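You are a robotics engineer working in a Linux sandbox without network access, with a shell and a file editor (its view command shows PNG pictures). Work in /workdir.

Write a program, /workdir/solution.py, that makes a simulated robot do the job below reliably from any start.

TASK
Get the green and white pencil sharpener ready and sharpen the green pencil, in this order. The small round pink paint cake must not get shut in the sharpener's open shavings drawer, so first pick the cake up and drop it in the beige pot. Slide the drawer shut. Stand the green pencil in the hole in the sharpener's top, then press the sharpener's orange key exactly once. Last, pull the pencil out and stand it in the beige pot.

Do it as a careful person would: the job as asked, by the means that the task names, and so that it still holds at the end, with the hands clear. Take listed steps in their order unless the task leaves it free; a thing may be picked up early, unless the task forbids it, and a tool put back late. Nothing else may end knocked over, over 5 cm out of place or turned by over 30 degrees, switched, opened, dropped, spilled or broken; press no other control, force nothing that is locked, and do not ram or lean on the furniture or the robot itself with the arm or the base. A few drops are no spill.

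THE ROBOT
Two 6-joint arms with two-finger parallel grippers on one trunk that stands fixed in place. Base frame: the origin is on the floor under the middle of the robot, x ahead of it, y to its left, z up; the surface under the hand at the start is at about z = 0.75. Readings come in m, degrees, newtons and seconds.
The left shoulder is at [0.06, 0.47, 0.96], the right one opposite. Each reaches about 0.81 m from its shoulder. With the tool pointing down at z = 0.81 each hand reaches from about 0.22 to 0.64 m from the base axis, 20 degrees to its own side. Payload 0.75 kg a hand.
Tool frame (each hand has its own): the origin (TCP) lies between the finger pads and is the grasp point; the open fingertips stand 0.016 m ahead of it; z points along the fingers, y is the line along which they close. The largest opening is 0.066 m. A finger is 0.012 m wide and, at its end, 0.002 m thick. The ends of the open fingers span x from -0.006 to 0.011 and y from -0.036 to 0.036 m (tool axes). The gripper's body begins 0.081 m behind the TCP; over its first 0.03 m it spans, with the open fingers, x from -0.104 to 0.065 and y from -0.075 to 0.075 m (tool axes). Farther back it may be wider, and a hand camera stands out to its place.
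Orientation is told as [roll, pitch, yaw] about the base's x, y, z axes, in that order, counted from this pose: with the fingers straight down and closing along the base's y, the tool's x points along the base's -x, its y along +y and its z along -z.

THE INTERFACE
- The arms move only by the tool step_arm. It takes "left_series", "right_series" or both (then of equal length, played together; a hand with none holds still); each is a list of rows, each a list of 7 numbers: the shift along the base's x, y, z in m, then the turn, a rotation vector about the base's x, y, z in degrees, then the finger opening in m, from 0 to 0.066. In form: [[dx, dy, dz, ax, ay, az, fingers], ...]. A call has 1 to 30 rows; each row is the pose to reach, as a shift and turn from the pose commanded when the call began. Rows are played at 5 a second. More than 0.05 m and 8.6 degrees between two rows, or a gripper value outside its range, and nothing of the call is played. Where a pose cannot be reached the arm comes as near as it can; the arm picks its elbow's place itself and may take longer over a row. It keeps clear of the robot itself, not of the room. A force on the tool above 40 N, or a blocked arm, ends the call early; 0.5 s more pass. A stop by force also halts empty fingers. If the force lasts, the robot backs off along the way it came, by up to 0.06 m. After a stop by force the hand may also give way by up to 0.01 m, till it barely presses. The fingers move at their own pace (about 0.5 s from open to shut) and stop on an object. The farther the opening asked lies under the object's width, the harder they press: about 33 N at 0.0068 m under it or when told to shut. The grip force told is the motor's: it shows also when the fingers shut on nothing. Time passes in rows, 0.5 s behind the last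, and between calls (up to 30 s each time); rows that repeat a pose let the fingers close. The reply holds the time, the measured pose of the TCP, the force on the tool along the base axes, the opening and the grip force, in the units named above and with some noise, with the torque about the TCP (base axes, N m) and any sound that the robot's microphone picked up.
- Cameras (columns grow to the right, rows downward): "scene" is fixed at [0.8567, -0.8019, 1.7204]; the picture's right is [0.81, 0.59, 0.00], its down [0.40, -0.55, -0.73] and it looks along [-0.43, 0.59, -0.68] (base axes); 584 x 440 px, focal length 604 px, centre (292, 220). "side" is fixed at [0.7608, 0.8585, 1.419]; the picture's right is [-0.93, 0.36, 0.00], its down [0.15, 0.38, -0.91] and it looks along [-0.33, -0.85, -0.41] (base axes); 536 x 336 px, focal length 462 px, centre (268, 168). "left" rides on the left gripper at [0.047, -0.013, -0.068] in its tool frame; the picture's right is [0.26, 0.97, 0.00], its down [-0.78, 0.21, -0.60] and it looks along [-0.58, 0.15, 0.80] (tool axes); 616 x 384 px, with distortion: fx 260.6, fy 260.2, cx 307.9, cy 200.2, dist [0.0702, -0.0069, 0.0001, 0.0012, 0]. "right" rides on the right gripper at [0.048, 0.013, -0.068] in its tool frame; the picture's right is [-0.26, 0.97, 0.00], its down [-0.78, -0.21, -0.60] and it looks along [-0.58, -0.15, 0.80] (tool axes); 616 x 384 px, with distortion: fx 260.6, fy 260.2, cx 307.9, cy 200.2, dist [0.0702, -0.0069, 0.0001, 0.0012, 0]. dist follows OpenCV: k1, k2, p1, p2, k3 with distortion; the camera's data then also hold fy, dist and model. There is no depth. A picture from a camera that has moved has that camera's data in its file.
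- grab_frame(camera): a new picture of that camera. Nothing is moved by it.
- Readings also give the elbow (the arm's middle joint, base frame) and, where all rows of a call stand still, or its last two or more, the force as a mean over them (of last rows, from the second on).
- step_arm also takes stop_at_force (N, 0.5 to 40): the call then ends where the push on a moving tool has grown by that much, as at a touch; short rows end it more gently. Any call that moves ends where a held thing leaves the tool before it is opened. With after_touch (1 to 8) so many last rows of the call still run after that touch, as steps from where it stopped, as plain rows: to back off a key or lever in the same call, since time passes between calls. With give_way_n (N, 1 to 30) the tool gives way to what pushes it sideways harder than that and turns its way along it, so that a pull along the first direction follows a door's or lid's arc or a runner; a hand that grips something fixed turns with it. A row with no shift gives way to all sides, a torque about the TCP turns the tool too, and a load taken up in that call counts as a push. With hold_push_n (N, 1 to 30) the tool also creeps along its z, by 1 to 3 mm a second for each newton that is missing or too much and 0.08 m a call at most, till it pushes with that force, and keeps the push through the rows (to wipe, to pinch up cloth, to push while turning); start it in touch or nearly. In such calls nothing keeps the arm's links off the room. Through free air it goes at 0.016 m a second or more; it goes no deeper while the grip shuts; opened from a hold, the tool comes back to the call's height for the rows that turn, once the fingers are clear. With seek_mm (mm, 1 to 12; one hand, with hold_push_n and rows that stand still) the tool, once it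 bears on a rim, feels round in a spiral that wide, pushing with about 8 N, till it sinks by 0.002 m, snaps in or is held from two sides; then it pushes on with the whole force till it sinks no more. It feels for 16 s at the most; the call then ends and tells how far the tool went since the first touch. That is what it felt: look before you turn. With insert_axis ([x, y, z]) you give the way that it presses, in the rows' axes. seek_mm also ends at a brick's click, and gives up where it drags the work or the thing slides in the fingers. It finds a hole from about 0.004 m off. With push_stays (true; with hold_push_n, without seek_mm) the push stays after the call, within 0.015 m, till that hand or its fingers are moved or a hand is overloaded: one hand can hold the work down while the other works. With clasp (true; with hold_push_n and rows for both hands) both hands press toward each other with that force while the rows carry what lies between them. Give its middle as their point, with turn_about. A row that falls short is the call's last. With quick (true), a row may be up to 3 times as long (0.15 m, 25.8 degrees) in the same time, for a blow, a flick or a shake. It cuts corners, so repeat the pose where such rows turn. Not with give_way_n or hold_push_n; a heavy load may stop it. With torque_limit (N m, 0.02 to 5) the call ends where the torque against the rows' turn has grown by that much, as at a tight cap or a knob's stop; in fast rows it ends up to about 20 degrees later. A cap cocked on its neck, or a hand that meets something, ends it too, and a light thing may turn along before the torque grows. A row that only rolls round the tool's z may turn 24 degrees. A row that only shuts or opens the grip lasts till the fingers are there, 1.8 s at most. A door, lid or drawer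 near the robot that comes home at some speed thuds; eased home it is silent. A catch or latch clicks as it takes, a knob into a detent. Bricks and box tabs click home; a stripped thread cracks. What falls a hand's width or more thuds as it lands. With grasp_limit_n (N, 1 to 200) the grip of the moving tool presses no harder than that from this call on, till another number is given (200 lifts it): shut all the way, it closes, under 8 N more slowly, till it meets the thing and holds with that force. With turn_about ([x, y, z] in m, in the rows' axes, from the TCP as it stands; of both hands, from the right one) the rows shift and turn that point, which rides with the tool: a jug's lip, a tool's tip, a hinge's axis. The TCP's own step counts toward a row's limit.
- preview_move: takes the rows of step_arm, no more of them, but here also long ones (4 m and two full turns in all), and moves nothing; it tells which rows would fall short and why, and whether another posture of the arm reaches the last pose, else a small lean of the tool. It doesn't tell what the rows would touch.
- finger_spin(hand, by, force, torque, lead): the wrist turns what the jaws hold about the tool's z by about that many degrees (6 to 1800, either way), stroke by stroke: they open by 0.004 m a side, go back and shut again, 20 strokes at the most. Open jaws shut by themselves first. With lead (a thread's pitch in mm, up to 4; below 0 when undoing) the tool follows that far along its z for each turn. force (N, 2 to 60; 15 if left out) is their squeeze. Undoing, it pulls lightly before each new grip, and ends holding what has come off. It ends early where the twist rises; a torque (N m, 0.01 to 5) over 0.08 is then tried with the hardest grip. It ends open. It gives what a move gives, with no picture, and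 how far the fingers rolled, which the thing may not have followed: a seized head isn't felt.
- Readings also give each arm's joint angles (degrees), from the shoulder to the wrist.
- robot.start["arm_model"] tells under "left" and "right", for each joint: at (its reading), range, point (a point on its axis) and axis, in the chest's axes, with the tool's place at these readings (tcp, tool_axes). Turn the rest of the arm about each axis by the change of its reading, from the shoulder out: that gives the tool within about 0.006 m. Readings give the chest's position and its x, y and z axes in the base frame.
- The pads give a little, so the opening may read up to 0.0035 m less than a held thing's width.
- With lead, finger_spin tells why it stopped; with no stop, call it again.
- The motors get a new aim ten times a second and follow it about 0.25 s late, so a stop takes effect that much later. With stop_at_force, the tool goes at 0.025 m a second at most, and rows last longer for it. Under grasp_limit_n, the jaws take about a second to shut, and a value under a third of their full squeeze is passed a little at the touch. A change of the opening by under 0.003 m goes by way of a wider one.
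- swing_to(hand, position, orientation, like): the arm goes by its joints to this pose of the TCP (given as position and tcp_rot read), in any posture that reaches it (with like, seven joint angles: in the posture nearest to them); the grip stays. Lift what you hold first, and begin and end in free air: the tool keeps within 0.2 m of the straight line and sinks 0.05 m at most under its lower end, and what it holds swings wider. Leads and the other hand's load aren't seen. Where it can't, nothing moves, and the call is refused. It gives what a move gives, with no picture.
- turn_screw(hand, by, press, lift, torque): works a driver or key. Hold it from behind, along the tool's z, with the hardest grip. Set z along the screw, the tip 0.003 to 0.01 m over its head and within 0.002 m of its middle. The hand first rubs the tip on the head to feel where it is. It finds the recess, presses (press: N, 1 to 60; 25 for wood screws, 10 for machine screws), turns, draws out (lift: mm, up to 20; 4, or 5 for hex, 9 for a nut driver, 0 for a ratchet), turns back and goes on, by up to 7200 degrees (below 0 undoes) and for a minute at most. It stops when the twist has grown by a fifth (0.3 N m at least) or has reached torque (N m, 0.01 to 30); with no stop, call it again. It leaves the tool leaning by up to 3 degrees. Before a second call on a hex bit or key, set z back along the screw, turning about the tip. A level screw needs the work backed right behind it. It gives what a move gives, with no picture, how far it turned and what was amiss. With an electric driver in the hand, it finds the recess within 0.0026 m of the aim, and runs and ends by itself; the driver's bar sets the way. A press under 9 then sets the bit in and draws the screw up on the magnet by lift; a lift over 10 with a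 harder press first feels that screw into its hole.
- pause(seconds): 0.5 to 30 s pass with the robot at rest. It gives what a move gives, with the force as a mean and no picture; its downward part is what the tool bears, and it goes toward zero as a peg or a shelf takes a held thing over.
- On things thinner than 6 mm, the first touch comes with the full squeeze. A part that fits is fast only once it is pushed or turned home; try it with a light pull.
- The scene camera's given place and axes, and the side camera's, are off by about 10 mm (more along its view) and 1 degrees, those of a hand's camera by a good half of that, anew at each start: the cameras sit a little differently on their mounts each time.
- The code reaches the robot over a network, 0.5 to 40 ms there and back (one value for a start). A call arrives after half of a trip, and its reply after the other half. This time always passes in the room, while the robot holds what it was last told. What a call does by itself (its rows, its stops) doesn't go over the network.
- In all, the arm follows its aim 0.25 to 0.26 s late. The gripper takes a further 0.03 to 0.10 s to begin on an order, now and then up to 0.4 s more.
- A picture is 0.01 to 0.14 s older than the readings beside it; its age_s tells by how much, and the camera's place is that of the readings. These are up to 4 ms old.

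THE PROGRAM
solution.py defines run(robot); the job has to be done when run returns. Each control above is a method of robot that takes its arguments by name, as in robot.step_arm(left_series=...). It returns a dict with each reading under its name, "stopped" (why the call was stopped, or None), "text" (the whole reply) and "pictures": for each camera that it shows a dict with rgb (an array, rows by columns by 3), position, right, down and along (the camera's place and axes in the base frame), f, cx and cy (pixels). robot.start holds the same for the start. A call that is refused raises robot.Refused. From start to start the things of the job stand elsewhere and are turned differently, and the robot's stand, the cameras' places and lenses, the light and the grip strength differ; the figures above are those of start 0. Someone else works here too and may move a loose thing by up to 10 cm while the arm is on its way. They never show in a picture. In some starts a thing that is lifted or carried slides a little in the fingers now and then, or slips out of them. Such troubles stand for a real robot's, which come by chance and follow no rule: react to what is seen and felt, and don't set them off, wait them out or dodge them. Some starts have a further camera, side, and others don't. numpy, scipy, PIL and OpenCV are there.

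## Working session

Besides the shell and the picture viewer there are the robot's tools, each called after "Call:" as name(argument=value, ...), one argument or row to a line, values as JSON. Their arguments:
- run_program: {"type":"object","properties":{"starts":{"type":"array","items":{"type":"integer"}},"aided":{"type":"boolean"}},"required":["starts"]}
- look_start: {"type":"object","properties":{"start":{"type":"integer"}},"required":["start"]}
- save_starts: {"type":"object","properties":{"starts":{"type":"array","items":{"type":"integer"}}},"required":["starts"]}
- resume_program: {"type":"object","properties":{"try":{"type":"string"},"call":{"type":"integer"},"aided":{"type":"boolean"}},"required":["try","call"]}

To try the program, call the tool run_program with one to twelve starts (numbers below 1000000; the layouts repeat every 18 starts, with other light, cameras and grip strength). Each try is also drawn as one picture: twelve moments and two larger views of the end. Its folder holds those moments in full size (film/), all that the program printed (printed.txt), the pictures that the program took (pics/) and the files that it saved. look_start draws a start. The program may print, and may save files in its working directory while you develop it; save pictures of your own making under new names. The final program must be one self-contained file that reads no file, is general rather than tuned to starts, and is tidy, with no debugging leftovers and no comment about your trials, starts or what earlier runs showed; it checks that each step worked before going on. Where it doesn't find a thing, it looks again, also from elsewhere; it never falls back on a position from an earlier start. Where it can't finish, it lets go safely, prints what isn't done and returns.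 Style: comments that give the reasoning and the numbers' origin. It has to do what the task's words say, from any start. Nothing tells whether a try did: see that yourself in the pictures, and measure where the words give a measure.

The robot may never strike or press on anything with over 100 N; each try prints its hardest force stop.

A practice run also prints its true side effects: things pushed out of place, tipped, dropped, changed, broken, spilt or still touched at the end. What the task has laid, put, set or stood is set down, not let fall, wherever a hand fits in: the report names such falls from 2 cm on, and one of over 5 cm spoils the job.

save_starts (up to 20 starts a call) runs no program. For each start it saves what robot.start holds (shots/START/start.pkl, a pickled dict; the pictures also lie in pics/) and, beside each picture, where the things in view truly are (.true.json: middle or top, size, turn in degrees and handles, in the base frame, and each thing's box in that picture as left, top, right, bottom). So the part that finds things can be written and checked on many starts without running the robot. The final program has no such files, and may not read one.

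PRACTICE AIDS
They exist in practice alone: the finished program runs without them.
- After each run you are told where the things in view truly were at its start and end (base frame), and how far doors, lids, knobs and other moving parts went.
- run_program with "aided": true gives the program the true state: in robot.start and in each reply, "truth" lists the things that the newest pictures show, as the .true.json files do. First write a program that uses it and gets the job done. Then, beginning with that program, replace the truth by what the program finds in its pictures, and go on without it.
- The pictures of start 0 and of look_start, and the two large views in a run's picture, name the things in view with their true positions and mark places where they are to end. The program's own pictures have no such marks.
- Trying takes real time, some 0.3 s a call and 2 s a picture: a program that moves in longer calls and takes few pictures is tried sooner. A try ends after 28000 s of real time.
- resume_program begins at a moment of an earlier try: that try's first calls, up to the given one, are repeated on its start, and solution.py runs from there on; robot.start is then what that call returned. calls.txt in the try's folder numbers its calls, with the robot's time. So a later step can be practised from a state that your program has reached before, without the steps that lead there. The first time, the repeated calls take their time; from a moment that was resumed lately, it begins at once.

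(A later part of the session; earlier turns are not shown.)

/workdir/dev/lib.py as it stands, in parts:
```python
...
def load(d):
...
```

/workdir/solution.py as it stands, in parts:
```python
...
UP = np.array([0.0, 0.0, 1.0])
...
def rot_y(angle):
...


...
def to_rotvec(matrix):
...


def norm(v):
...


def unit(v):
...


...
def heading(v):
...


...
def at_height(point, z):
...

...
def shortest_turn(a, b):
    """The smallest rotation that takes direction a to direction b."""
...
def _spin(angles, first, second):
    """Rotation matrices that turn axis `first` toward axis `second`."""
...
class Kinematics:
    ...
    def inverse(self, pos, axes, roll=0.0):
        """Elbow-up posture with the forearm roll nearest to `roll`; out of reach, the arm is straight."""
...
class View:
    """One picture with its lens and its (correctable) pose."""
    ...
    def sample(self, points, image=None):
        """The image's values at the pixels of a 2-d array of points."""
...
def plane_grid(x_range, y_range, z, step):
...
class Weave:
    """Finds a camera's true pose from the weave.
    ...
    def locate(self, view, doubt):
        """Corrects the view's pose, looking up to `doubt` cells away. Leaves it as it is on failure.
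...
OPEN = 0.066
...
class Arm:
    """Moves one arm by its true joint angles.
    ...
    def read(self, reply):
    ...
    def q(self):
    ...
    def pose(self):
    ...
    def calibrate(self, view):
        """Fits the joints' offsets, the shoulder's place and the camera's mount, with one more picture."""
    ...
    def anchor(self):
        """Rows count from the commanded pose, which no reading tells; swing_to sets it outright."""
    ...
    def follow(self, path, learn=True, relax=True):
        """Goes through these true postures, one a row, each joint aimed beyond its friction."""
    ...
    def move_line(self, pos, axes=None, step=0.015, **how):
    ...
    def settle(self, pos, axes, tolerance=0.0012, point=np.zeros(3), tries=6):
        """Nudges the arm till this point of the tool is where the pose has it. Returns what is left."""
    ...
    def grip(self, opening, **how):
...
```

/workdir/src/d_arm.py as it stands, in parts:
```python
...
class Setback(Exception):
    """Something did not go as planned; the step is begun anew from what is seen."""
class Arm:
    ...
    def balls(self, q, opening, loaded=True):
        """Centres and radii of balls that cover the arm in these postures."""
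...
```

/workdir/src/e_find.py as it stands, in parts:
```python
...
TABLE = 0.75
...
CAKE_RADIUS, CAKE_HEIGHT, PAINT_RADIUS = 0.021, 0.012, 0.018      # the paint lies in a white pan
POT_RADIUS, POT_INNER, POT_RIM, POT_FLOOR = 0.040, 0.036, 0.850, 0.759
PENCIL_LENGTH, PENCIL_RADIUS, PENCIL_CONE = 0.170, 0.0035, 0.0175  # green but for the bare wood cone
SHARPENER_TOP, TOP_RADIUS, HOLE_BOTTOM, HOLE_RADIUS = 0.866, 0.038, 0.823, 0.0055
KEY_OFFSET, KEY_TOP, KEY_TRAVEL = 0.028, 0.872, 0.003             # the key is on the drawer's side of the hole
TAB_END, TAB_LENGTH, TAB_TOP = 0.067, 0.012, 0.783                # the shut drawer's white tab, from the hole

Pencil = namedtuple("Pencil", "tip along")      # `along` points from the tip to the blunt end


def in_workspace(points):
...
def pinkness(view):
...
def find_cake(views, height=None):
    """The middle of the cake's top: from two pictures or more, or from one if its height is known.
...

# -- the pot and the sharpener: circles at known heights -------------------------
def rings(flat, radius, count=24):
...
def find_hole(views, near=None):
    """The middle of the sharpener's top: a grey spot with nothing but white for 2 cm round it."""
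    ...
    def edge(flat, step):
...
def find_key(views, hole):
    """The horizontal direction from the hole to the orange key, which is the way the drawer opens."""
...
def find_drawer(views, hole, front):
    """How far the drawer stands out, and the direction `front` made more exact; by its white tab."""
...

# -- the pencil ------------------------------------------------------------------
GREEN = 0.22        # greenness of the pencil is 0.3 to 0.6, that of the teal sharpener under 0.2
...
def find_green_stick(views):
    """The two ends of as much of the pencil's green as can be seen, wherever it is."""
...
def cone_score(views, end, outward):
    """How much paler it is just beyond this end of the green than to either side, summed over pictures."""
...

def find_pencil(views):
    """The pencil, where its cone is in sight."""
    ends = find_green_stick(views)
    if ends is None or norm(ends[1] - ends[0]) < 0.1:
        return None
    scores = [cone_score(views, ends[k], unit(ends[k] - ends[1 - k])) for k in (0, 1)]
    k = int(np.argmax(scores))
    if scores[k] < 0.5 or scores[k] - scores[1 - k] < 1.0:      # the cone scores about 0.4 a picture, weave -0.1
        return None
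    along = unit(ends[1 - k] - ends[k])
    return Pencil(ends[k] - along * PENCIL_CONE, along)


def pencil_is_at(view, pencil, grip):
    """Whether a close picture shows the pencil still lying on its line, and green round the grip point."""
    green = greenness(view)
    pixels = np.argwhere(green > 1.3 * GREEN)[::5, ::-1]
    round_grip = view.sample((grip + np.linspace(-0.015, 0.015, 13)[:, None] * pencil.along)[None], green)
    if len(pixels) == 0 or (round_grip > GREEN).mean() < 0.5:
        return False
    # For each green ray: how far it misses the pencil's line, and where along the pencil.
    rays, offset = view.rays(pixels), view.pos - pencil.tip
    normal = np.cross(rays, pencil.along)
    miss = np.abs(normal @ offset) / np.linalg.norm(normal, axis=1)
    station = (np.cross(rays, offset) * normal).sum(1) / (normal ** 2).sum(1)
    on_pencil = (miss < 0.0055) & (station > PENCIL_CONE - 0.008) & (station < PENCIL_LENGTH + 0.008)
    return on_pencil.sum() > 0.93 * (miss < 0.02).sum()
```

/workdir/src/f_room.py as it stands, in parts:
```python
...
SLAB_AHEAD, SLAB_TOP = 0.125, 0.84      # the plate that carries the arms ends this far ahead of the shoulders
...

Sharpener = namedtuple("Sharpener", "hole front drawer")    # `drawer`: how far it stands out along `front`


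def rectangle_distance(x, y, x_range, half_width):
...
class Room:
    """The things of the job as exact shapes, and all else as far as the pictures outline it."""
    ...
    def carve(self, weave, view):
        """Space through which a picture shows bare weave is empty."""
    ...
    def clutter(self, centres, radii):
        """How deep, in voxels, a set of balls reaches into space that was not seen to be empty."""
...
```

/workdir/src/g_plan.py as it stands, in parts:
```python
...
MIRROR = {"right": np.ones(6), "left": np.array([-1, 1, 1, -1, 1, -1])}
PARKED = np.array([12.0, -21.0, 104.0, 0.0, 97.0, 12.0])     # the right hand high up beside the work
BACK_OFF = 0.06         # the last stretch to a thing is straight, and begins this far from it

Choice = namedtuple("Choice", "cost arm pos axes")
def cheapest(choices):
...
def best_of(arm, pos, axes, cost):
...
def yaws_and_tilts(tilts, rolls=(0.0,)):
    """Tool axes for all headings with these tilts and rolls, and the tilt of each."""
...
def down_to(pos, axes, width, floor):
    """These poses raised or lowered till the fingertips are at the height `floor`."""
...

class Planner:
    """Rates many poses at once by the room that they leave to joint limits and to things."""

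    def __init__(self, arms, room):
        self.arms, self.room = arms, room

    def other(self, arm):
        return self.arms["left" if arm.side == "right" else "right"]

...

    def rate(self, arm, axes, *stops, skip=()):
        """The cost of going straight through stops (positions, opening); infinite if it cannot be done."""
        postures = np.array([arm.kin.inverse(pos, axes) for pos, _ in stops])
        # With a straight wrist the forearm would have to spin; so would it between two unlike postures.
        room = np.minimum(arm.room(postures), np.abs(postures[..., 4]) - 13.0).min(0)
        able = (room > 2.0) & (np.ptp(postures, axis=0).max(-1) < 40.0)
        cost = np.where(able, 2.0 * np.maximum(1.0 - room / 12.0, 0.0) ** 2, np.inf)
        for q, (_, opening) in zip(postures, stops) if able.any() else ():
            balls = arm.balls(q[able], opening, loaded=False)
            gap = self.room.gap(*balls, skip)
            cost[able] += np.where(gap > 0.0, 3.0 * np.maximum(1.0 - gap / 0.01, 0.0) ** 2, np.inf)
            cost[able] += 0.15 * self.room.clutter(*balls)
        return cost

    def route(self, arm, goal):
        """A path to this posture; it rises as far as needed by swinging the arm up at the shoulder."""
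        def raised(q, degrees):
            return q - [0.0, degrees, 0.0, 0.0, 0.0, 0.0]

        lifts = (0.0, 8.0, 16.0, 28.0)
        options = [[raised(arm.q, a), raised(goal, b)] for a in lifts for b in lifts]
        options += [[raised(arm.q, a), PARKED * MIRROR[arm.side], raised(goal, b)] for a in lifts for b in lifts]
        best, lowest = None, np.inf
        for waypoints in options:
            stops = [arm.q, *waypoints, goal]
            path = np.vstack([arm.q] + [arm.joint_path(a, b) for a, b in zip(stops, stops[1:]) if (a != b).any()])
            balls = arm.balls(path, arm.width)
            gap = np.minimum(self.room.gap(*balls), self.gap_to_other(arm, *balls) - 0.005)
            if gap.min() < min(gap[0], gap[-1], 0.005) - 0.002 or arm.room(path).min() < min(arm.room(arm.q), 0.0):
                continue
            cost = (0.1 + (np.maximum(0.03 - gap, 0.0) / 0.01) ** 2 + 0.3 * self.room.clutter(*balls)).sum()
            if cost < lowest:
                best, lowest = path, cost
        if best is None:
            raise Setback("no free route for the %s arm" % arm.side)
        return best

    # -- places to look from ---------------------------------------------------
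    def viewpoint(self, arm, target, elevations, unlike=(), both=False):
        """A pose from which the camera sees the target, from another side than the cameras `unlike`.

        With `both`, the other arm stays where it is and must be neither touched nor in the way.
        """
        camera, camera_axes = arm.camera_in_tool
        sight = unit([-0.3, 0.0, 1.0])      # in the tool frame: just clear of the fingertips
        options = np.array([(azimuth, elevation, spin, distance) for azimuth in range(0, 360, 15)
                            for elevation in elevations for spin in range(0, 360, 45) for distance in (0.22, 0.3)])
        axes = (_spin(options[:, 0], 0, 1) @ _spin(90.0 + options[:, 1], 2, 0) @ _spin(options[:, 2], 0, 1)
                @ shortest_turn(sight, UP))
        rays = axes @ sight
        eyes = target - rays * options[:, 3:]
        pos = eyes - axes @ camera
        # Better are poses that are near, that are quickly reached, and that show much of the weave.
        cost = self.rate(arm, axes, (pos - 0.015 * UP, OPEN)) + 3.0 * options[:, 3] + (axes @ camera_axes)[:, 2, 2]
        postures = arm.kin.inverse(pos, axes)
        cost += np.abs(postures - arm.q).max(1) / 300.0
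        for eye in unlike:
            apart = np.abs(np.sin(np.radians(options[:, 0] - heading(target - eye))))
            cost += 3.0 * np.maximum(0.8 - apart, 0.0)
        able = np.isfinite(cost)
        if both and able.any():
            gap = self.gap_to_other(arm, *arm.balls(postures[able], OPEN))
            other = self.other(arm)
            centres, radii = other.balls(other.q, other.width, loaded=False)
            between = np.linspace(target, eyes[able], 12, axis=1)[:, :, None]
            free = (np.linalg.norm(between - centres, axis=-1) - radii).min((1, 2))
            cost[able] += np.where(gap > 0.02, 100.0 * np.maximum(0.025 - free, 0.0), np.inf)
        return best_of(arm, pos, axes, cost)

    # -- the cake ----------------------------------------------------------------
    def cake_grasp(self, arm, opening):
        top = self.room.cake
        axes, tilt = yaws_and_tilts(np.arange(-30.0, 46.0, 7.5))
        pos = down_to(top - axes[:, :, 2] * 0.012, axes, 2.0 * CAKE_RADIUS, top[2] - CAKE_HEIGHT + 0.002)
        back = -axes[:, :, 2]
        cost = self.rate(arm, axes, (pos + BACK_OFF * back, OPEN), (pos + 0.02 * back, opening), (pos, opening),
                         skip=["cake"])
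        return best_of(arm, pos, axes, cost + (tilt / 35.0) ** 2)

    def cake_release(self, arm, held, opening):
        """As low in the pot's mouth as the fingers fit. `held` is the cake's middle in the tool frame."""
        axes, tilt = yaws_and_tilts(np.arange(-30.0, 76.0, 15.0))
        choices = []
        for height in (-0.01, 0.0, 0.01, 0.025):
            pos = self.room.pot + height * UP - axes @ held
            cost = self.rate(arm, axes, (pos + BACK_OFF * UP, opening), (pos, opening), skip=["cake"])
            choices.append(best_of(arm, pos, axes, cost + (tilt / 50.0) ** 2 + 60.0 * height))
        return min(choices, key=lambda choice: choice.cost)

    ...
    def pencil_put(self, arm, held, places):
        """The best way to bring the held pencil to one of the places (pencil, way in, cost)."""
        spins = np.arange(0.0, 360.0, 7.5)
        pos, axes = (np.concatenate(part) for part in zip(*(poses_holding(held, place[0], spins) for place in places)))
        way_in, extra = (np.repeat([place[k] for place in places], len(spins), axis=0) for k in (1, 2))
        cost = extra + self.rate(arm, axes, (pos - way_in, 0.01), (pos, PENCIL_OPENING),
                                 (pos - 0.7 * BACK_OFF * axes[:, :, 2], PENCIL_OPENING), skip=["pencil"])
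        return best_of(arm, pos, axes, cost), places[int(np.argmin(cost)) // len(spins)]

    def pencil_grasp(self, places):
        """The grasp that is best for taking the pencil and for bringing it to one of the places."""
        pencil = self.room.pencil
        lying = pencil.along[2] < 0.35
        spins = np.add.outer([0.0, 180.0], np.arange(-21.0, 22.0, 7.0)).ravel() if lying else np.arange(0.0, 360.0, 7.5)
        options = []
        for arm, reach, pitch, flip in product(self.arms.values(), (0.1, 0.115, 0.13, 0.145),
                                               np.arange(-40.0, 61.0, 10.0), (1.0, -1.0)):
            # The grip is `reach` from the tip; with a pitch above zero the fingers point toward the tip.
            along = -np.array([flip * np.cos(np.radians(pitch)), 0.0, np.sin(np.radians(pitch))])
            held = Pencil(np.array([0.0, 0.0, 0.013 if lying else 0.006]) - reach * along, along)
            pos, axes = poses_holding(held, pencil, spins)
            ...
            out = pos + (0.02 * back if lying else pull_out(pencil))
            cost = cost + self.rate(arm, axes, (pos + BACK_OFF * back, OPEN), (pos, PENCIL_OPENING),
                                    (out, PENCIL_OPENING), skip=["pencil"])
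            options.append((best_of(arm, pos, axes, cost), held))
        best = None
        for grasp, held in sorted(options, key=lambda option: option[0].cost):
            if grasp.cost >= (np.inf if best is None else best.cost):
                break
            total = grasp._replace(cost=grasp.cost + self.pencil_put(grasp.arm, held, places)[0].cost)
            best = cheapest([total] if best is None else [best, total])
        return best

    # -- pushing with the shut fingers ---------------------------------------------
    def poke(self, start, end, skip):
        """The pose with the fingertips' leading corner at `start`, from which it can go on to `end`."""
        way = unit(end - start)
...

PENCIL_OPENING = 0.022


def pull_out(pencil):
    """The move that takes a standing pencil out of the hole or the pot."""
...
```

```bash
cd /workdir; python3 - <<'E'
s=open('/workdir/src/g_plan.py').read()
s=s.replace('''BACK_OFF = 0.06         # the last stretch to a thing is straight, and begins this far from it
''','''BACK_OFF = 0.045        # the last stretch to a thing is straight, and begins this far from it
CAKE_OPENING, PENCIL_OPENING = 0.058, 0.022     # 8 mm of play to each side
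NO_WAY_ON = 20.0        # cost of a grasp that only serves to lay the thing down where it is handier
''')
a=s.index("PENCIL_OPENING = 0.022\n\n\ndef pull_out");s=s[:a].rstrip()+"\n"
s=s.replace('''class Planner:''','''def is_lying(pencil):
    return abs(pencil.along[2]) < 0.35


def pull_out(pencil):
    """The move that takes a standing pencil out of the hole or the pot."""
    lowest = min(pencil.tip[2], pencil.tip[2] + PENCIL_LENGTH * pencil.along[2])
    return pencil.along / pencil.along[2] * max(KEY_TOP + 0.012 - lowest, 0.02)


class Planner:''')
s=s.replace("lying = pencil.along[2] < 0.35","lying = is_lying(pencil)")
s=s.replace("    def rate(self, arm, axes, *stops, skip=()):","    def rate(self, arm, axes, *stops, skip=(), loaded=False):").replace("balls = arm.balls(q[able], opening, loaded=False)","balls = arm.balls(q[able], opening, loaded)")
s=s.replace("        for q, (_, opening) in zip(postures","        cost += np.abs(postures[0] - arm.q).sum(-1) / 1000.0       # of equals, the nearest\n        for q, (_, opening) in zip(postures")
s=s.replace('''            cost = (0.1 + (np.maximum(0.03 - gap, 0.0) / 0.01) ** 2 + 0.3 * self.room.clutter(*balls)).sum()
''','''            cost = (0.1 + (np.maximum(0.03 - gap, 0.0) / 0.01) ** 2 + 0.3 * self.room.clutter(*balls)).sum()
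            # Somebody may have moved the pot since the last look, so long ways go over its height.
            low = (balls[0][1:, :, 2] - balls[1]).min(1) < POT_RIM + 0.01
            cost += 30.0 * np.linalg.norm(np.diff(balls[0][:, 0, :2], axis=0), axis=1)[low].sum()
''')
a=s.index("    def viewpoint(");b=s.index("        camera, camera_axes = arm")
s=s[:a]+'''    def viewpoint(self, arm, target, elevations, unlike):
        """A pose from which the camera sees the target past the other arm, from another side than `unlike`."""
'''+s[b:]
s=s.replace("        cost += np.abs(postures - arm.q).max(1) / 300.0\n","").replace("if both and able.any():","if able.any():").replace("Better are poses that are near, that are quickly reached, and that show much of the weave.","Better are poses that are near and that show much of the weave.")
a=s.index("    def cake_grasp(");b=s.index("    def cake_release")
s=s[:a]+'''    def cake_grasp(self):
        """The grasp that is best for taking the cake and for bringing it to the pot."""
        top = self.room.cake
        axes, tilt = yaws_and_tilts(np.arange(-30.0, 46.0, 7.5))
        back = -axes[:, :, 2]
        pos = down_to(top + 0.012 * back, axes, 2.0 * CAKE_RADIUS, top[2] - CAKE_HEIGHT + 0.002)
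        choices = []
        for arm in self.arms.values():
            cost = self.rate(arm, axes, (pos + BACK_OFF * back, OPEN), (pos + 0.02 * back, CAKE_OPENING),
                             (pos, CAKE_OPENING), skip=["cake"])
            onward = min(self.cake_release(arm, np.array([0.0, 0.0, 0.012])).cost, NO_WAY_ON)
            choices.append(best_of(arm, pos, axes, cost + (tilt / 35.0) ** 2 + onward))
        return cheapest(choices)

'''+s[b:]
s=s.replace("def cake_release(self, arm, held, opening):","def cake_release(self, arm, held):").replace("(pos + BACK_OFF * UP, opening), (pos, opening), skip=[\"cake\"])","(pos + BACK_OFF * UP, 0.052), (pos, 0.052), skip=[\"cake\"])")
s=s.replace("(pos - 0.7 * BACK_OFF * axes[:, :, 2], PENCIL_OPENING)","(pos - BACK_OFF * axes[:, :, 2], PENCIL_OPENING)")
s=s.replace("            total = grasp._replace(cost=grasp.cost + self.pencil_put(grasp.arm, held, places)[0].cost)\n","            total = grasp._replace(cost=grasp.cost + min(self.pencil_put(grasp.arm, held, places)[0].cost, NO_WAY_ON))\n")
s=s.replace('''    # -- pushing with''','''    def lay_down(self, arm, flat):
        """A free place in both hands' reach for the load, which lies flat when the tool has the axes `flat`."""
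        spots = plane_grid((0.33, 0.46), (-0.15, 0.06), TABLE, 0.04).reshape(-1, 3)
        axes = np.repeat(_spin(np.arange(0.0, 360.0, 15.0), 0, 1) @ flat, len(spots), axis=0)
        middle = np.tile(spots, (24, 1))
        pos = down_to(middle - axes @ arm.load[:, :3].mean(0), axes, arm.width, TABLE + 0.002)
        # Things that roll are best left far from the table's edge.
        cost = 20.0 * np.maximum(middle[:, 1] - self.room.table_end + 0.12, 0.0)
        cost += self.rate(arm, axes, (pos + BACK_OFF * UP, OPEN), (pos + 0.025 * UP, OPEN), loaded=True)
        return cheapest([best_of(arm, pos, axes, cost + self.rate(arm, axes, (pos, arm.width + 0.016)))])

    # -- pushing with''')
open('/workdir/src/g_plan.py','w').write(s)

s=open('/workdir/src/e_find.py').read()
a=s.index("def find_pencil");b=s.index("def pencil_is_at")
s=s[:a]+'''def find_pencil(views):
    """The pencil, lying with its cone in sight or standing in something."""
    ends = find_green_stick(views)
    if ends is None:
        return None
    ends = ends[np.argsort(ends[:, 2])]
    along = unit(ends[1] - ends[0])
    # The cone scores about 0.4 a picture, the weave -0.1.
    lower, upper = cone_score(views, ends[0], -along), cone_score(views, ends[1], along)
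    if along[2] > 0.6:
        return Pencil(ends[1] - along * PENCIL_LENGTH, along)
    if norm(ends[1] - ends[0]) < 0.1 or max(lower, upper) < 0.5 or abs(lower - upper) < 1.0:
        return None
    return Pencil(ends[0] - along * PENCIL_CONE, along) if lower > upper else Pencil(ends[1] + along * PENCIL_CONE, -along)


'''+s[b:]
s=s.replace('''# -- the pot and the sharpener''','''def find_cake_in_pot(view, pot):
    """Where the cake lies on the pot's floor, from a picture taken down into the pot."""
    floor = plane_grid((pot[0] - POT_INNER, pot[0] + POT_INNER), (pot[1] - POT_INNER, pot[1] + POT_INNER),
                       POT_FLOOR + CAKE_HEIGHT, 0.001)
    inside = np.linalg.norm((floor - pot)[..., :2], axis=-1) < POT_INNER
    paint = inside & (view.sample(floor, pinkness(view)) > 0.15)
    return floor[paint].mean(0) if paint.sum() > 100 else None


# -- the pot and the sharpener''')
s=s.replace('''# -- the pencil ---''','''def find_sharpener(views, near=None):
    hole = find_hole(views, near)
    front = None if hole is None else find_key(views, hole)
    drawer = None if front is None else find_drawer(views, hole, front)
    return drawer and Sharpener(hole, drawer[1], drawer[0])


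# -- the pencil ---''')
s=s.replace('''points from the tip to the blunt end
''','''points from the tip to the blunt end
Sharpener = namedtuple("Sharpener", "hole front drawer")    # `drawer`: how far it stands out along `front`
''')
open('/workdir/src/e_find.py','w').write(s)
s=open('/workdir/src/f_room.py').read()
s=s.replace('''
Sharpener = namedtuple("Sharpener", "hole front drawer")    # `drawer`: how far it stands out along `front`
''','')
open('/workdir/src/f_room.py','w').write(s)
E
cat > src/h_job.py <<'E'


# ----------------------------------------------------------------------------
# The job
# ----------------------------------------------------------------------------
# Postures, 0.25 m and more over the table, whose pictures cover it and turn each joint enough to calibrate it.
LOOKOUTS = {"right": [(48, 0, 86, 0, 94, 48), (53, 0, 100, 5, 78, -45), (40, 11, 88, -3, 72, -125),
                      (50, 22, 74, 15, 68, 100), (30, -11, 112, -3, 66, 100), (44, 22, 66, -20, 80, 22)],
            "left": [(-62, 24, 60, 0, 92, -35), (-62, 19, 78, -12, 73, 50), (-52, 24, 70, -10, 72, 115),
                     (-54, 29, 67, 12, 62, -75), (-38, 22, 64, -7, 78, 16)]}
SEARCH_SPOTS = [np.array([x, y, TABLE]) for x in (0.42, 0.58, 0.27) for y in (-0.1, 0.08, -0.3)]
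CAKE_WIDTHS, PENCIL_WIDTHS = (0.034, 0.046), (0.0025, 0.0105)   # as read: the pads give by up to 3.5 mm
SHUT = 0.002            # a drawer that stands out by less is shut as far as the pictures can tell
MOVED = 0.006           # a thing seen farther than this from its known place has been moved
TRIES = 6


class Job:
    def __init__(self, robot):
        self.robot = robot
        self.arms = {side: Arm(robot, side) for side in ("right", "left")}
        self.weave, self.room = Weave(), Room()
        self.plan = Planner(self.arms, self.room)
        self.scene = None           # the fixed camera's first located picture
        self.surveyed = False
        self.flat = None            # tool axes at which the present load lies flat
        self.cake_in_pot = None     # once it has been seen there: its place from the pot's middle
        self.key_pressed = False

    # -- looking -----------------------------------------------------------------
    def look(self, arm=None):
        """A picture from this hand, or from the fixed camera, with its true pose."""
        camera = arm.side if arm else "scene"
        view = View(self.robot.grab_frame(camera=camera)["pictures"][camera])
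        if arm:
            arm.place(view)
            # Four pictures calibrate an arm to within a few millimetres.
            if self.weave.locate(view, doubt=5 if len(arm.shots) < 4 else 0):
                arm.calibrate(view)
                self.room.slab = SLAB_AHEAD + max(each.kin.shoulder[0] for each in self.arms.values())
        elif self.scene:
            view.pos, view.axes = self.scene.pos, self.scene.axes
            self.weave.locate(view, doubt=0)
            view.pos, view.axes = self.scene.pos, self.scene.axes
        elif self.weave.locate(view, doubt=5):
            self.scene = view
        if view.located:
            self.room.carve(self.weave, view)
        return view

    def look_at(self, target, elevations=(45, 60, 75), unlike=()):
        """A picture of the target from an empty hand, from another side than the views `unlike`."""
        choice = cheapest(self.plan.viewpoint(arm, target, elevations, [view.pos for view in unlike])
                          for arm in self.arms.values() if not len(arm.load))
        if choice is None:
            raise Setback("no place to look from")
        choice.arm.grip(OPEN)
        self.travel(choice.arm, choice.pos, choice.axes)
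        return self.look(choice.arm)

    def watch(self, finder, target, least=0, elevations=(45, 60, 75)):
        """What the finder finds in the fixed camera's picture and `least` or more from near the target."""
        views, scene = [], None
        while True:
            if len(views) >= least:
                scene = scene or self.look()
                found = finder(views + [scene] * bool(self.scene))
                if found is not None or len(views) == least + 2:
                    return found
            views.append(self.look_at(target, elevations, views))

    def survey(self):
        """Finds all things anew, from the lookouts and then from elsewhere till nothing is missing."""
        room = self.room
        room.empty[:] = False
        for arm in self.arms.values():
            self.park(arm)
        views = [self.look()]
        for side, arm in self.arms.items():
            for posture in LOOKOUTS[side]:
                arm.follow(self.plan.route(arm, np.array(posture, float)))
                views.append(self.look(arm))
            self.park(arm)
        if min(len(arm.shots) for arm in self.arms.values()) < 4:
            raise Setback("the table's weave was not made out")
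        views = [view for view in views if view.located]
        finders = {"pot": find_pot, "sharpener": find_sharpener, "pencil": find_pencil}
        if self.cake_in_pot is None:
            finders["cake"] = lambda views: self.find_cake_anywhere(views)
        room.cake = None
        for spot in SEARCH_SPOTS + [None]:
            for name in list(finders):
                found = finders[name](views)
                if found is not None:
                    setattr(room, name, found)
                    del finders[name]
            if not finders:
                self.surveyed = True
                return
            if spot is None:
                raise Setback("not found: " + ", ".join(finders))
            views.append(self.look_at(spot, (60, 75)))

    def find_cake_anywhere(self, views):
        cake = find_cake(views)
        if cake is None and self.room.pot is not None:
            cake = find_cake_in_pot(self.look_at(self.room.pot, (90,)), self.room.pot)
        return cake

    def check_pot(self):
        """Looks at the pot again. Returns whether it still stands where it was."""
        before, now = self.room.pot, self.watch(find_pot, self.room.pot)
        if now is None:
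            raise Setback("the pot is out of sight")
        self.room.pot = now
        return norm(now - before) < MOVED

    # -- moving ------------------------------------------------------------------
    def travel(self, arm, pos, axes):
        arm.follow(self.plan.route(arm, arm.kin.inverse(pos, axes)))

    def park(self, arm):
        goal = PARKED * MIRROR[arm.side]
        if np.abs(arm.q - goal).max() > 10.0:
            arm.follow(self.plan.route(arm, goal))

    def approach(self, choice, offset):
        """Clears the way and brings the chosen hand to `offset` from the chosen pose."""
        if choice is None or not np.isfinite(choice.cost):
            raise Setback("no hand gets there")
        self.park(self.plan.other(choice.arm))
        self.travel(choice.arm, choice.pos + offset, choice.axes)

    def take(self, grasp, opening, widths, is_there):
        """Closes the hand on a thing, after a last look at it from just in front."""
        if grasp is None:
            raise Setback("no grasp is in reach")
        _, arm, pos, axes = grasp
        back = -axes[:, 2]
        arm.grip(OPEN)
        self.approach(grasp, BACK_OFF * back)
        if not is_there(self.look(arm)):
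            raise Setback("it is no longer where it was")
        arm.grip(opening)
        arm.move_line(pos + 0.012 * back, axes, step=0.01)
        arm.settle(pos + 0.012 * back, axes)
        arm.move_line(pos, axes, step=0.004, learn=False)
        arm.settle(pos, axes, tries=2, learn=False)
        arm.grip(0.0)
        self.check_grip(arm, widths)
        return arm

    @staticmethod
    def check_grip(arm, widths):
        if not widths[0] < arm.width < widths[1]:
            raise Setback("the fingers do not hold it")

    def let_go(self, arm, opening, way_out):
        arm.grip(opening)
        arm.load = arm.load[:0]
        arm.move_line(arm.pose[0] + way_out, step=0.012, learn=False)

    def recover(self):
        """After a setback: lays down what is still held, and gets both hands up and empty."""
        self.surveyed = False
        for arm in self.arms.values():
            if len(arm.load) and arm.width > PENCIL_WIDTHS[0]:
                arm.move_line(arm.pose[0] + 0.03 * UP, learn=False)
                place = self.plan.lay_down(arm, self.flat)
                self.approach(place, BACK_OFF * UP)
                arm.move_line(place.pos, place.axes, step=0.008, learn=False)
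                self.let_go(arm, min(arm.width + 0.016, OPEN), BACK_OFF * UP)
            elif arm.pose[0][2] < 1.0:
                self.let_go(arm, max(arm.opening, min(arm.width + 0.016, OPEN)), -BACK_OFF * arm.pose[1][:, 2])
            arm.load = arm.load[:0]
        for arm in self.arms.values():
            self.park(arm)
            arm.grip(OPEN)

    # -- step 1: the cake --------------------------------------------------------
    def drop_cake(self):
        room = self.room
        if norm((room.cake - room.pot)[:2]) > POT_INNER:
            def is_there(view):
                seen = find_cake([view], room.cake[2])
                return seen is not None and norm(seen - room.cake) < 0.004

            arm = self.take(self.plan.cake_grasp(), CAKE_OPENING, CAKE_WIDTHS, is_there)
            pos, self.flat = arm.pose
            held = (room.cake - CAKE_HEIGHT / 2.0 * UP - pos) @ self.flat
            arm.load, room.cake = np.array([[*held, CAKE_RADIUS]]), None
            arm.move_line(pos - BACK_OFF * self.flat[:, 2], step=0.012)
            for _ in range(TRIES):
                release = self.plan.cake_release(arm, held)
                self.approach(release, BACK_OFF * UP)
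                if self.check_pot():
                    break
            else:
                raise Setback("the pot does not stay in one place")
            arm.move_line(release.pos + 0.025 * UP, release.axes, step=0.01)
            arm.settle(release.pos + 0.025 * UP, release.axes, tolerance=0.002)
            arm.move_line(release.pos, release.axes, step=0.008)
            self.check_grip(arm, CAKE_WIDTHS)
            self.let_go(arm, 0.052, BACK_OFF * UP)
        cake = find_cake_in_pot(self.look_at(room.pot, (90,)), room.pot)
        if cake is None:
            raise Setback("the cake is not to be seen in the pot")
        room.cake, self.cake_in_pot = None, cake - room.pot

    # -- step 2: the drawer ------------------------------------------------------
    def check_sharpener(self, least):
        """Looks at the sharpener again. Returns how far it is from where it was."""
        before = self.room.sharpener
        now = self.watch(lambda views: find_sharpener(views, before.hole), before.hole + 0.05 * (before.front - UP), least)
        if now is None:
            raise Setback("the sharpener is no longer where it was")
        self.room.sharpener = now
        return norm(now.hole - before.hole)

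    def get_set(self, poke):
        """Brings the shut fingers to the start of a push, after a last look at the sharpener."""
        if poke is None:
            raise Setback("no hand gets there")
        _, arm, pos, axes = poke
        arm.grip(OPEN)
        self.approach(poke, 0.04 * UP - 0.02 * axes[:, 2])
        hole = self.room.sharpener.hole
        seen = find_hole([self.look(arm), self.look()], hole)
        if seen is None or norm(seen - hole) > MOVED:
            raise Setback("the sharpener is no longer where it was")
        arm.grip(0.0)
        arm.move_line(pos, axes, step=0.01)
        arm.settle(pos, axes)
        return arm

    def shut_drawer(self):
        for beyond in (0.003, 0.005, 0.008):       # the soft arm has to be sent a little too far
            hole, front, out = self.room.sharpener
            if out < SHUT:
                return
            tab = at_height(hole, TAB_TOP - 0.004) + front * TAB_END
            start, end = tab + front * (out + 0.012), tab - front * beyond
            poke = self.plan.poke(start, end, skip=["tab", "drawer"])
            arm = self.get_set(poke)
            for share in (0.5, 0.85, 1.0):      # slowly, with the height put right on the way
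                arm.move_line(poke.pos + share * (end - start), poke.axes, step=0.006, learn=False)
            self.room.sharpener = Sharpener(hole, front, 0.0)
            arm.move_line(poke.pos + end - start + 0.03 * (front - poke.axes[:, 2]), poke.axes, learn=False)
            self.check_sharpener(least=1)
        if self.room.sharpener.drawer >= SHUT:
            raise Setback("the drawer does not shut")

    # -- steps 3 and 5: the pencil -------------------------------------------------
    def hold_pencil(self, arm, pencil):
        """Notes how the hand holds the pencil that is seen there."""
        pos, axes = arm.pose
        held = Pencil((pencil.tip - pos) @ axes, pencil.along @ axes)
        stations = np.linspace(0.004, PENCIL_LENGTH, 12)[:, None]
        arm.load = np.c_[held.tip + stations * held.along, np.full(len(stations), PENCIL_RADIUS)]
        self.flat = rot_y(180.0) @ shortest_turn(held.along, held.along * [1.0, 0.0, 0.0])
        return held

    def take_pencil(self, places):
        pencil = self.room.pencil
        grasp = self.plan.pencil_grasp(places)

        def is_there(view):
            return pencil_is_at(view, pencil, pencil.tip + pencil.along * ((grasp.pos - pencil.tip) @ pencil.along))

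        arm = self.take(grasp, PENCIL_OPENING, PENCIL_WIDTHS, is_there)
        held, self.room.pencil = self.hold_pencil(arm, pencil), None
        way = -BACK_OFF * grasp.axes[:, 2] if is_lying(pencil) else pull_out(pencil)
        arm.move_line(arm.pose[0] + way, step=0.008, learn=False)
        self.check_grip(arm, PENCIL_WIDTHS)
        return arm, held

    def see_held_pencil(self, arm, held, hole=None):
        """Measures the held pencil from two sides, against the sharpener's top if that is in sight."""
        pos, axes = arm.pose
        tip = pos + axes @ held.tip

        def finder(views):
            if hole is not None:
                seen = find_hole(views, hole)
                if seen is None:
                    return None
                self.room.sharpener = self.room.sharpener._replace(hole=seen)
                # Each camera is shifted till it has the top at the same place, so its own error drops out.
                for view in views:
                    own = find_hole([view], seen) if view.taken else None
                    if own is not None and norm(own - seen) < 0.004:
                        view.pos = view.pos + seen - own
            ends = find_green_stick(views)
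            if ends is None:
                return None
            ends = ends[np.argsort(ends[:, 2])]
            along = unit(ends[1] - ends[0])
            in_hand = norm(np.cross(pos + 0.008 * axes[:, 2] - ends[0], along)) < 0.025
            return Pencil(ends[0] - along * PENCIL_CONE, along) if in_hand else None

        pencil = self.watch(finder, tip + 0.02 * UP, least=2, elevations=(25, 40, 55))
        self.check_grip(arm, PENCIL_WIDTHS)
        if pencil is None:
            raise Setback("the held pencil or the sharpener was not made out")
        return self.hold_pencil(arm, pencil)

    def bring_pencil(self, arm, held, places, look, tolerance):
        """Brings the pencil to the mouth of one of the places, and looks till it is truly there."""
        extra = 0.035       # at first with room for a pencil that has slid in the fingers
        for _ in range(TRIES):
            put, (_, way_in, _) = self.plan.pencil_put(arm, held, places())
            if not np.isfinite(put.cost):
                raise Setback("held like this, the pencil cannot be brought there")
            hover = put.pos - way_in + extra * UP
            if norm(to_rotvec(put.axes @ arm.pose[1].T)) > 12.0 or norm(hover - arm.pose[0]) > 0.05:
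                self.approach(put, hover - put.pos)
            else:
                arm.move_line(hover, put.axes, step=0.008)
                arm.settle(hover, put.axes, point=held.tip)
            before, held = held, look(held)
            again = self.plan.pencil_put(arm, held, places())
            if not extra and np.isfinite(again[0].cost):
                put, (target, way_in, _) = again
                pos, axes = arm.pose
                if norm(pos + axes @ held.tip - target.tip + way_in) < tolerance and norm(to_rotvec(put.axes @ axes.T)) < 12.0:
                    return put, held, way_in
            extra = 0.0
        raise Setback("the pencil does not come to the right place")

    def hole_places(self):
        return [(Pencil(at_height(self.room.sharpener.hole, HOLE_BOTTOM), UP), (HOLE_BOTTOM - SHARPENER_TOP - 0.012) * UP, 0.0)]

    def pencil_in_hole(self):
        tip, along = self.room.pencil
        return along[2] > 0.9 and norm(tip - at_height(self.room.sharpener.hole, HOLE_BOTTOM)) < 0.012

    def see_standing_pencil(self, target):
        self.room.pencil = self.watch(find_pencil, target, least=2, elevations=(30, 45))
        if self.room.pencil is None:
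            raise Setback("the pencil is out of sight")

    def stand_pencil_in_hole(self):
        if self.pencil_in_hole():
            return
        arm, held = self.take_pencil(self.hole_places())
        for _ in range(3):
            put, held, way_in = self.bring_pencil(
                arm, held, self.hole_places, lambda held: self.see_held_pencil(arm, held, self.room.sharpener.hole), 0.003)
            if self.lower_pencil(arm, held, put, way_in, shares=(0.0, 0.2, 0.5, 0.75, 1.0)):
                break
        else:
            raise Setback("the pencil does not go into the hole")
        self.room.pencil = self.hole_places()[0][0]
        self.let_go(arm, PENCIL_OPENING, -BACK_OFF * put.axes[:, 2])
        self.see_standing_pencil(self.room.sharpener.hole + 0.06 * UP)
        if not self.pencil_in_hole():
            raise Setback("the pencil does not stand in the hole")

    def lower_pencil(self, arm, held, put, way_in, shares):
        """Goes in by stages. Where the tip stays behind it has struck something; then it backs out."""
        for share in shares:
            pos = put.pos - (1.0 - share) * way_in
            free = share < 0.25
            arm.move_line(pos, put.axes, step=0.005, learn=free)
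            arm.settle(pos, put.axes, tolerance=0.0008 if free else 0.002, point=held.tip, tries=5 if free else 1, learn=free)
            if (pos - arm.pose[0]) @ unit(way_in) > 0.006:
                arm.move_line(put.pos - way_in, put.axes, step=0.008, learn=False)
                return False
        return True

    def pot_places(self):
        """The pencil leans, as it will when let go, with its tip at the wall and if it can be beside the cake."""
        places = []
        for way in map(level, range(0, 360, 45)):
            along = unit(UP + 0.5 * way)
            on_cake = norm((self.cake_in_pot + 0.027 * way)[:2]) < CAKE_RADIUS + 0.008
            tip = at_height(self.room.pot - 0.027 * way, POT_FLOOR + 0.002 + CAKE_HEIGHT * on_cake)
            places.append((Pencil(tip, along), along / along[2] * (tip[2] - POT_RIM - 0.02), 1.5 * on_cake))
        return places

    def pencil_in_pot(self):
        tip, along = self.room.pencil
        return along[2] > 0.6 and tip[2] < POT_RIM - 0.05 and norm((tip - self.room.pot)[:2]) < POT_RADIUS + 0.005

    def stand_pencil_in_pot(self):
        if self.pencil_in_pot():
            return
        arm, held = self.take_pencil(self.pot_places())

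        def look(held):
            self.check_pot()
            return self.see_held_pencil(arm, held)

        put, held, way_in = self.bring_pencil(arm, held, self.pot_places, look, 0.005)
        self.lower_pencil(arm, held, put, way_in, shares=(0.0, 0.5, 0.85, 1.0))
        self.room.pencil = Pencil(put.pos + put.axes @ held.tip, put.axes @ held.along)
        self.let_go(arm, PENCIL_OPENING, -BACK_OFF * put.axes[:, 2])
        self.see_standing_pencil(self.room.pot + 0.02 * UP)
        if not self.pencil_in_pot():
            raise Setback("the pencil does not stand in the pot")

    # -- step 4: the key -----------------------------------------------------------
    def press_key(self):
        if self.key_pressed:
            return
        hole, front, _ = self.room.sharpener
        key = at_height(hole + KEY_OFFSET * front, KEY_TOP)
        poke = self.plan.poke(key + 0.008 * UP, key - KEY_TRAVEL * UP, skip=["key", "top"])
        arm = self.get_set(poke)
        self.key_pressed = True
        for depth in (0.003, 0.006, 0.009):
            arm.move_line(poke.pos - (0.008 + depth) * UP, poke.axes, step=0.003, learn=False, relax=False)
            print("KEY", depth, np.round((arm.pose[0] - poke.pos) * 1e3, 1), {k: v for k, v in arm.reply.items() if k not in ("text", "truth") and "left" not in k and "right" not in k and "chest" not in k}, arm.reply["text"][-200:], [t.get("now") for t in arm.reply.get("truth", []) if "key" in t["name"]])
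        arm.move_line(poke.pos + 0.02 * UP - 0.02 * poke.axes[:, 2], poke.axes, learn=False)
        print(self.robot.pause(seconds=3)["text"][-200:])

    def attempt(self, step):
        for _ in range(TRIES):
            try:
                if not self.surveyed:
                    self.survey()
                step()
                return True
            except Setback as setback:
                print("setback:", setback)
                self.recover()
        return False


def run(robot):
    job = Job(robot)
    for arm in job.arms.values():
        arm.anchor()
    steps = [("drop the cake in the pot", job.drop_cake), ("shut the drawer", job.shut_drawer),
             ("stand the pencil in the hole", job.stand_pencil_in_hole), ("press the key", job.press_key),
             ("stand the pencil in the pot", job.stand_pencil_in_pot)]
    while steps and job.attempt(steps[0][1]):
        steps.pop(0)
    for arm in job.arms.values():
        job.park(arm)
    print("not done: " + "; ".join(name for name, _ in steps) if steps else "done")
E
cat > dev/tail.py <<'E'


import pickle,traceback,time
np.set_printoptions(precision=4,suppress=True,linewidth=200)
_run=run;LOG=dict(views=[],events=[]);JOB=[]
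def now():return max(a.reply['time'] for a in JOB[0].arms.values())
def mm(x):return np.round(np.asarray(x)*1e3,1)
def note(*a):
    line='%.0f v%d '%(now(),len(LOG['views']))+' '.join(str(x) for x in a);LOG['events'].append(line);open('notes.txt','a').write(line+'\n')
def hook(cls,name,after=None,before=None):
    f=getattr(cls,name)
    def g(self,*a,**k):
        if before:before(self,*a,**k)
        r=f(self,*a,**k)
        if after:after(self,r,*a,**k)
        return r
    setattr(cls,name,g)
def _look(j,v,arm=None):
    v.cam=arm.side if arm else 'scene';v.q={s:a.q.copy() for s,a in j.arms.items()};v.poses={s:a.pose for s,a in j.arms.items()};v.t=now()
    LOG['views'].append(dict(v.__dict__))
    if not v.located:note('unlocated',v.cam)
hook(Job,'look',_look)
hook(Job,'__init__',lambda j,r,robot:JOB.append(j))
hook(Job,'survey',lambda j,r:note('survey','cake',j.room.cake,'pot',j.room.pot,j.room.sharpener,j.room.pencil))
for n in('drop_cake','shut_drawer','stand_pencil_in_hole','press_key','stand_pencil_in_pot','recover'):hook(Job,n,before=lambda j,n=n:note('>>',n))
def _d(c):
    if c is None:return None
    z=c.axes[:,2];return '%s c%.1f t%d h%d'%(c.arm.side[0],c.cost,np.degrees(np.arccos(-z[2])),heading(z)),c.pos
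hook(Job,'approach',before=lambda j,c,o:note('approach',_d(c)))
hook(Job,'take',lambda j,r,g,*a:note('took',mm(g.arm.pose[0]-g.pos),'w',mm(g.arm.width)))
hook(Job,'hold_pencil',lambda j,h,arm,p:note('held',mm(h.tip),h.along,'tip',p.tip,'hole',j.room.sharpener.hole))
hook(Job,'check_sharpener',lambda j,r,**k:note('sharpener',j.room.sharpener))
hook(Job,'check_pot',lambda j,r:note('pot',j.room.pot))
hook(Job,'see_standing_pencil',lambda j,r,t:note('standing',j.room.pencil))
hook(Arm,'settle',lambda a,r,p,ax,**k:note('  settled',a.side[0],mm(r),mm(a.pose[0]-p)))
_play=Arm._play
def _p(a,aims):
    try:_play(a,aims)
    finally:
        s={k:v for k,v in a.reply.items() if 'sound' in k and v}
        if s:note('SOUND',s)
Arm._play=_p
_si=Setback.__init__
def _s(self,*a):
    _si(self,*a);note('SETBACK',*a)
Setback.__init__=_s
def run(robot):
    try:_run(robot)
    finally:
        for a in JOB[0].arms.values():note(a.side,a.offsets.round(2),mm(a.kin.shoulder-a.told.shoulder),a.mount.round(1),len(a.shots))
        LOG['weave']=JOB[0].weave.origin;LOG['start']={k:v for k,v in robot.start.items() if k!='pictures'}
        pickle.dump(LOG,open('views.pkl','wb'))
E
cat > dev/mk.sh <<'E'
cd /workdir; cat src/[a-y]_*.py > solution.py; [ "$1" = final ] || cat dev/tail.py >> solution.py; python3 -m py_compile solution.py
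E
sed -i 's/^TRIES = 6/TRIES = 3/' src/h_job.py; sh dev/mk.sh
```

```text
(no output)
```

Call:
run_program(
  starts=[7],
  aided=true,
)

```text
start 7: the program ran to its end; ended at 527 s after 238 calls; force stops 0; side effects: none; picture: runs/008_start7/film.png
truly, at the start (base frame, m): rose paint cake middle [0.49, -0.04, 0.756], turned 34.0 degrees; brush pot middle [0.31, -0.118, 0.8], turned -111.0 degrees; shavings drawer middle [0.54, 0.028, 0.772], slid to 0.054 (shut 0.0, open 0.055); coloured pencil middle [0.372, 0.052, 0.753], turned 71.0 degrees; sharpener hole top [0.614, 0.03, 0.823], turned -89.0 degrees; sharpener key middle [0.586, 0.029, 0.867], slid to -0.0 (shut 0.0, open 0.003); eraser middle [0.3, 0.1, 0.756], turned -90.0 degrees; ink pad middle [0.449, -0.215, 0.756], turned -90.0 degrees; rubber stamp middle [0.45, -0.31, 0.789], turned -78.0 degrees; ink pad lid middle [0.521, -0.215, 0.753], turned to 180.0 degrees (shut 0.0, open 180.0); electric pencil sharpener middle [0.614, 0.03, 0.808], turned -89.0 degrees; embosser lever middle [0.649, -0.09, 0.846], turned to -24.0 degrees (shut -24.0, open 1.0); dryer switch middle [0.59, -0.4, 0.805], slid to 0.0 (shut 0.0, open 0.01); craft dryer middle [0.555, -0.4, 0.776], turned 180.0 degrees; card embosser middle [0.65, -0.09, 0.775], turned -90.0 degrees
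truly, at the end (base frame, m): rose paint cake middle [0.298, -0.117, 0.762], turned 13.0 degrees; brush pot middle [0.31, -0.118, 0.8], turned -111.0 degrees; shavings drawer middle [0.54, 0.028, 0.772], slid to 0.054 (shut 0.0, open 0.055); coloured pencil middle [0.372, 0.052, 0.753], turned 71.0 degrees; sharpener hole top [0.614, 0.03, 0.823], turned -89.0 degrees; sharpener key middle [0.586, 0.029, 0.867], slid to -0.0 (shut 0.0, open 0.003); rubber stamp middle [0.45, -0.31, 0.789], turned -78.0 degrees; dryer switch middle [0.59, -0.4, 0.805], slid to 0.0 (shut 0.0, open 0.01); blank watercolour card middle [0.51, -0.503, 0.75], turned -83.0 degrees; craft dryer middle [0.555, -0.4, 0.776], turned 180.0 degrees; ink pad middle [0.449, -0.215, 0.756], turned -90.0 degrees
truly, parts that move: shavings drawer slides from 0 (shut) to 55 (open) mm: 54 at the start, 54 to 54 on the way, 54 at the end; sharpener key slides from 0 (shut) to 3 (open) mm: -0 at the start, -0 to -0 on the way, -0 at the end; ink pad lid turns from 0 (shut) to 180 (open) degrees: 180 at the start, 180 to 180 on the way, 180 at the end; embosser lever turns from -24 (shut) to 1 (open) degrees: -24 at the start, -24 to -24 on the way, -24 at the end; dryer switch slides from 0 (shut) to 10 (open) mm: 0 at the start, 0 to 0 on the way, 0 at the end
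setback: the cake is not to be seen in the pot
setback: not found: cake
setback: not found: cake
not done: drop the cake in the pot; shut the drawer; stand the pencil in the hole; press the key; stand the pencil in the pot
```

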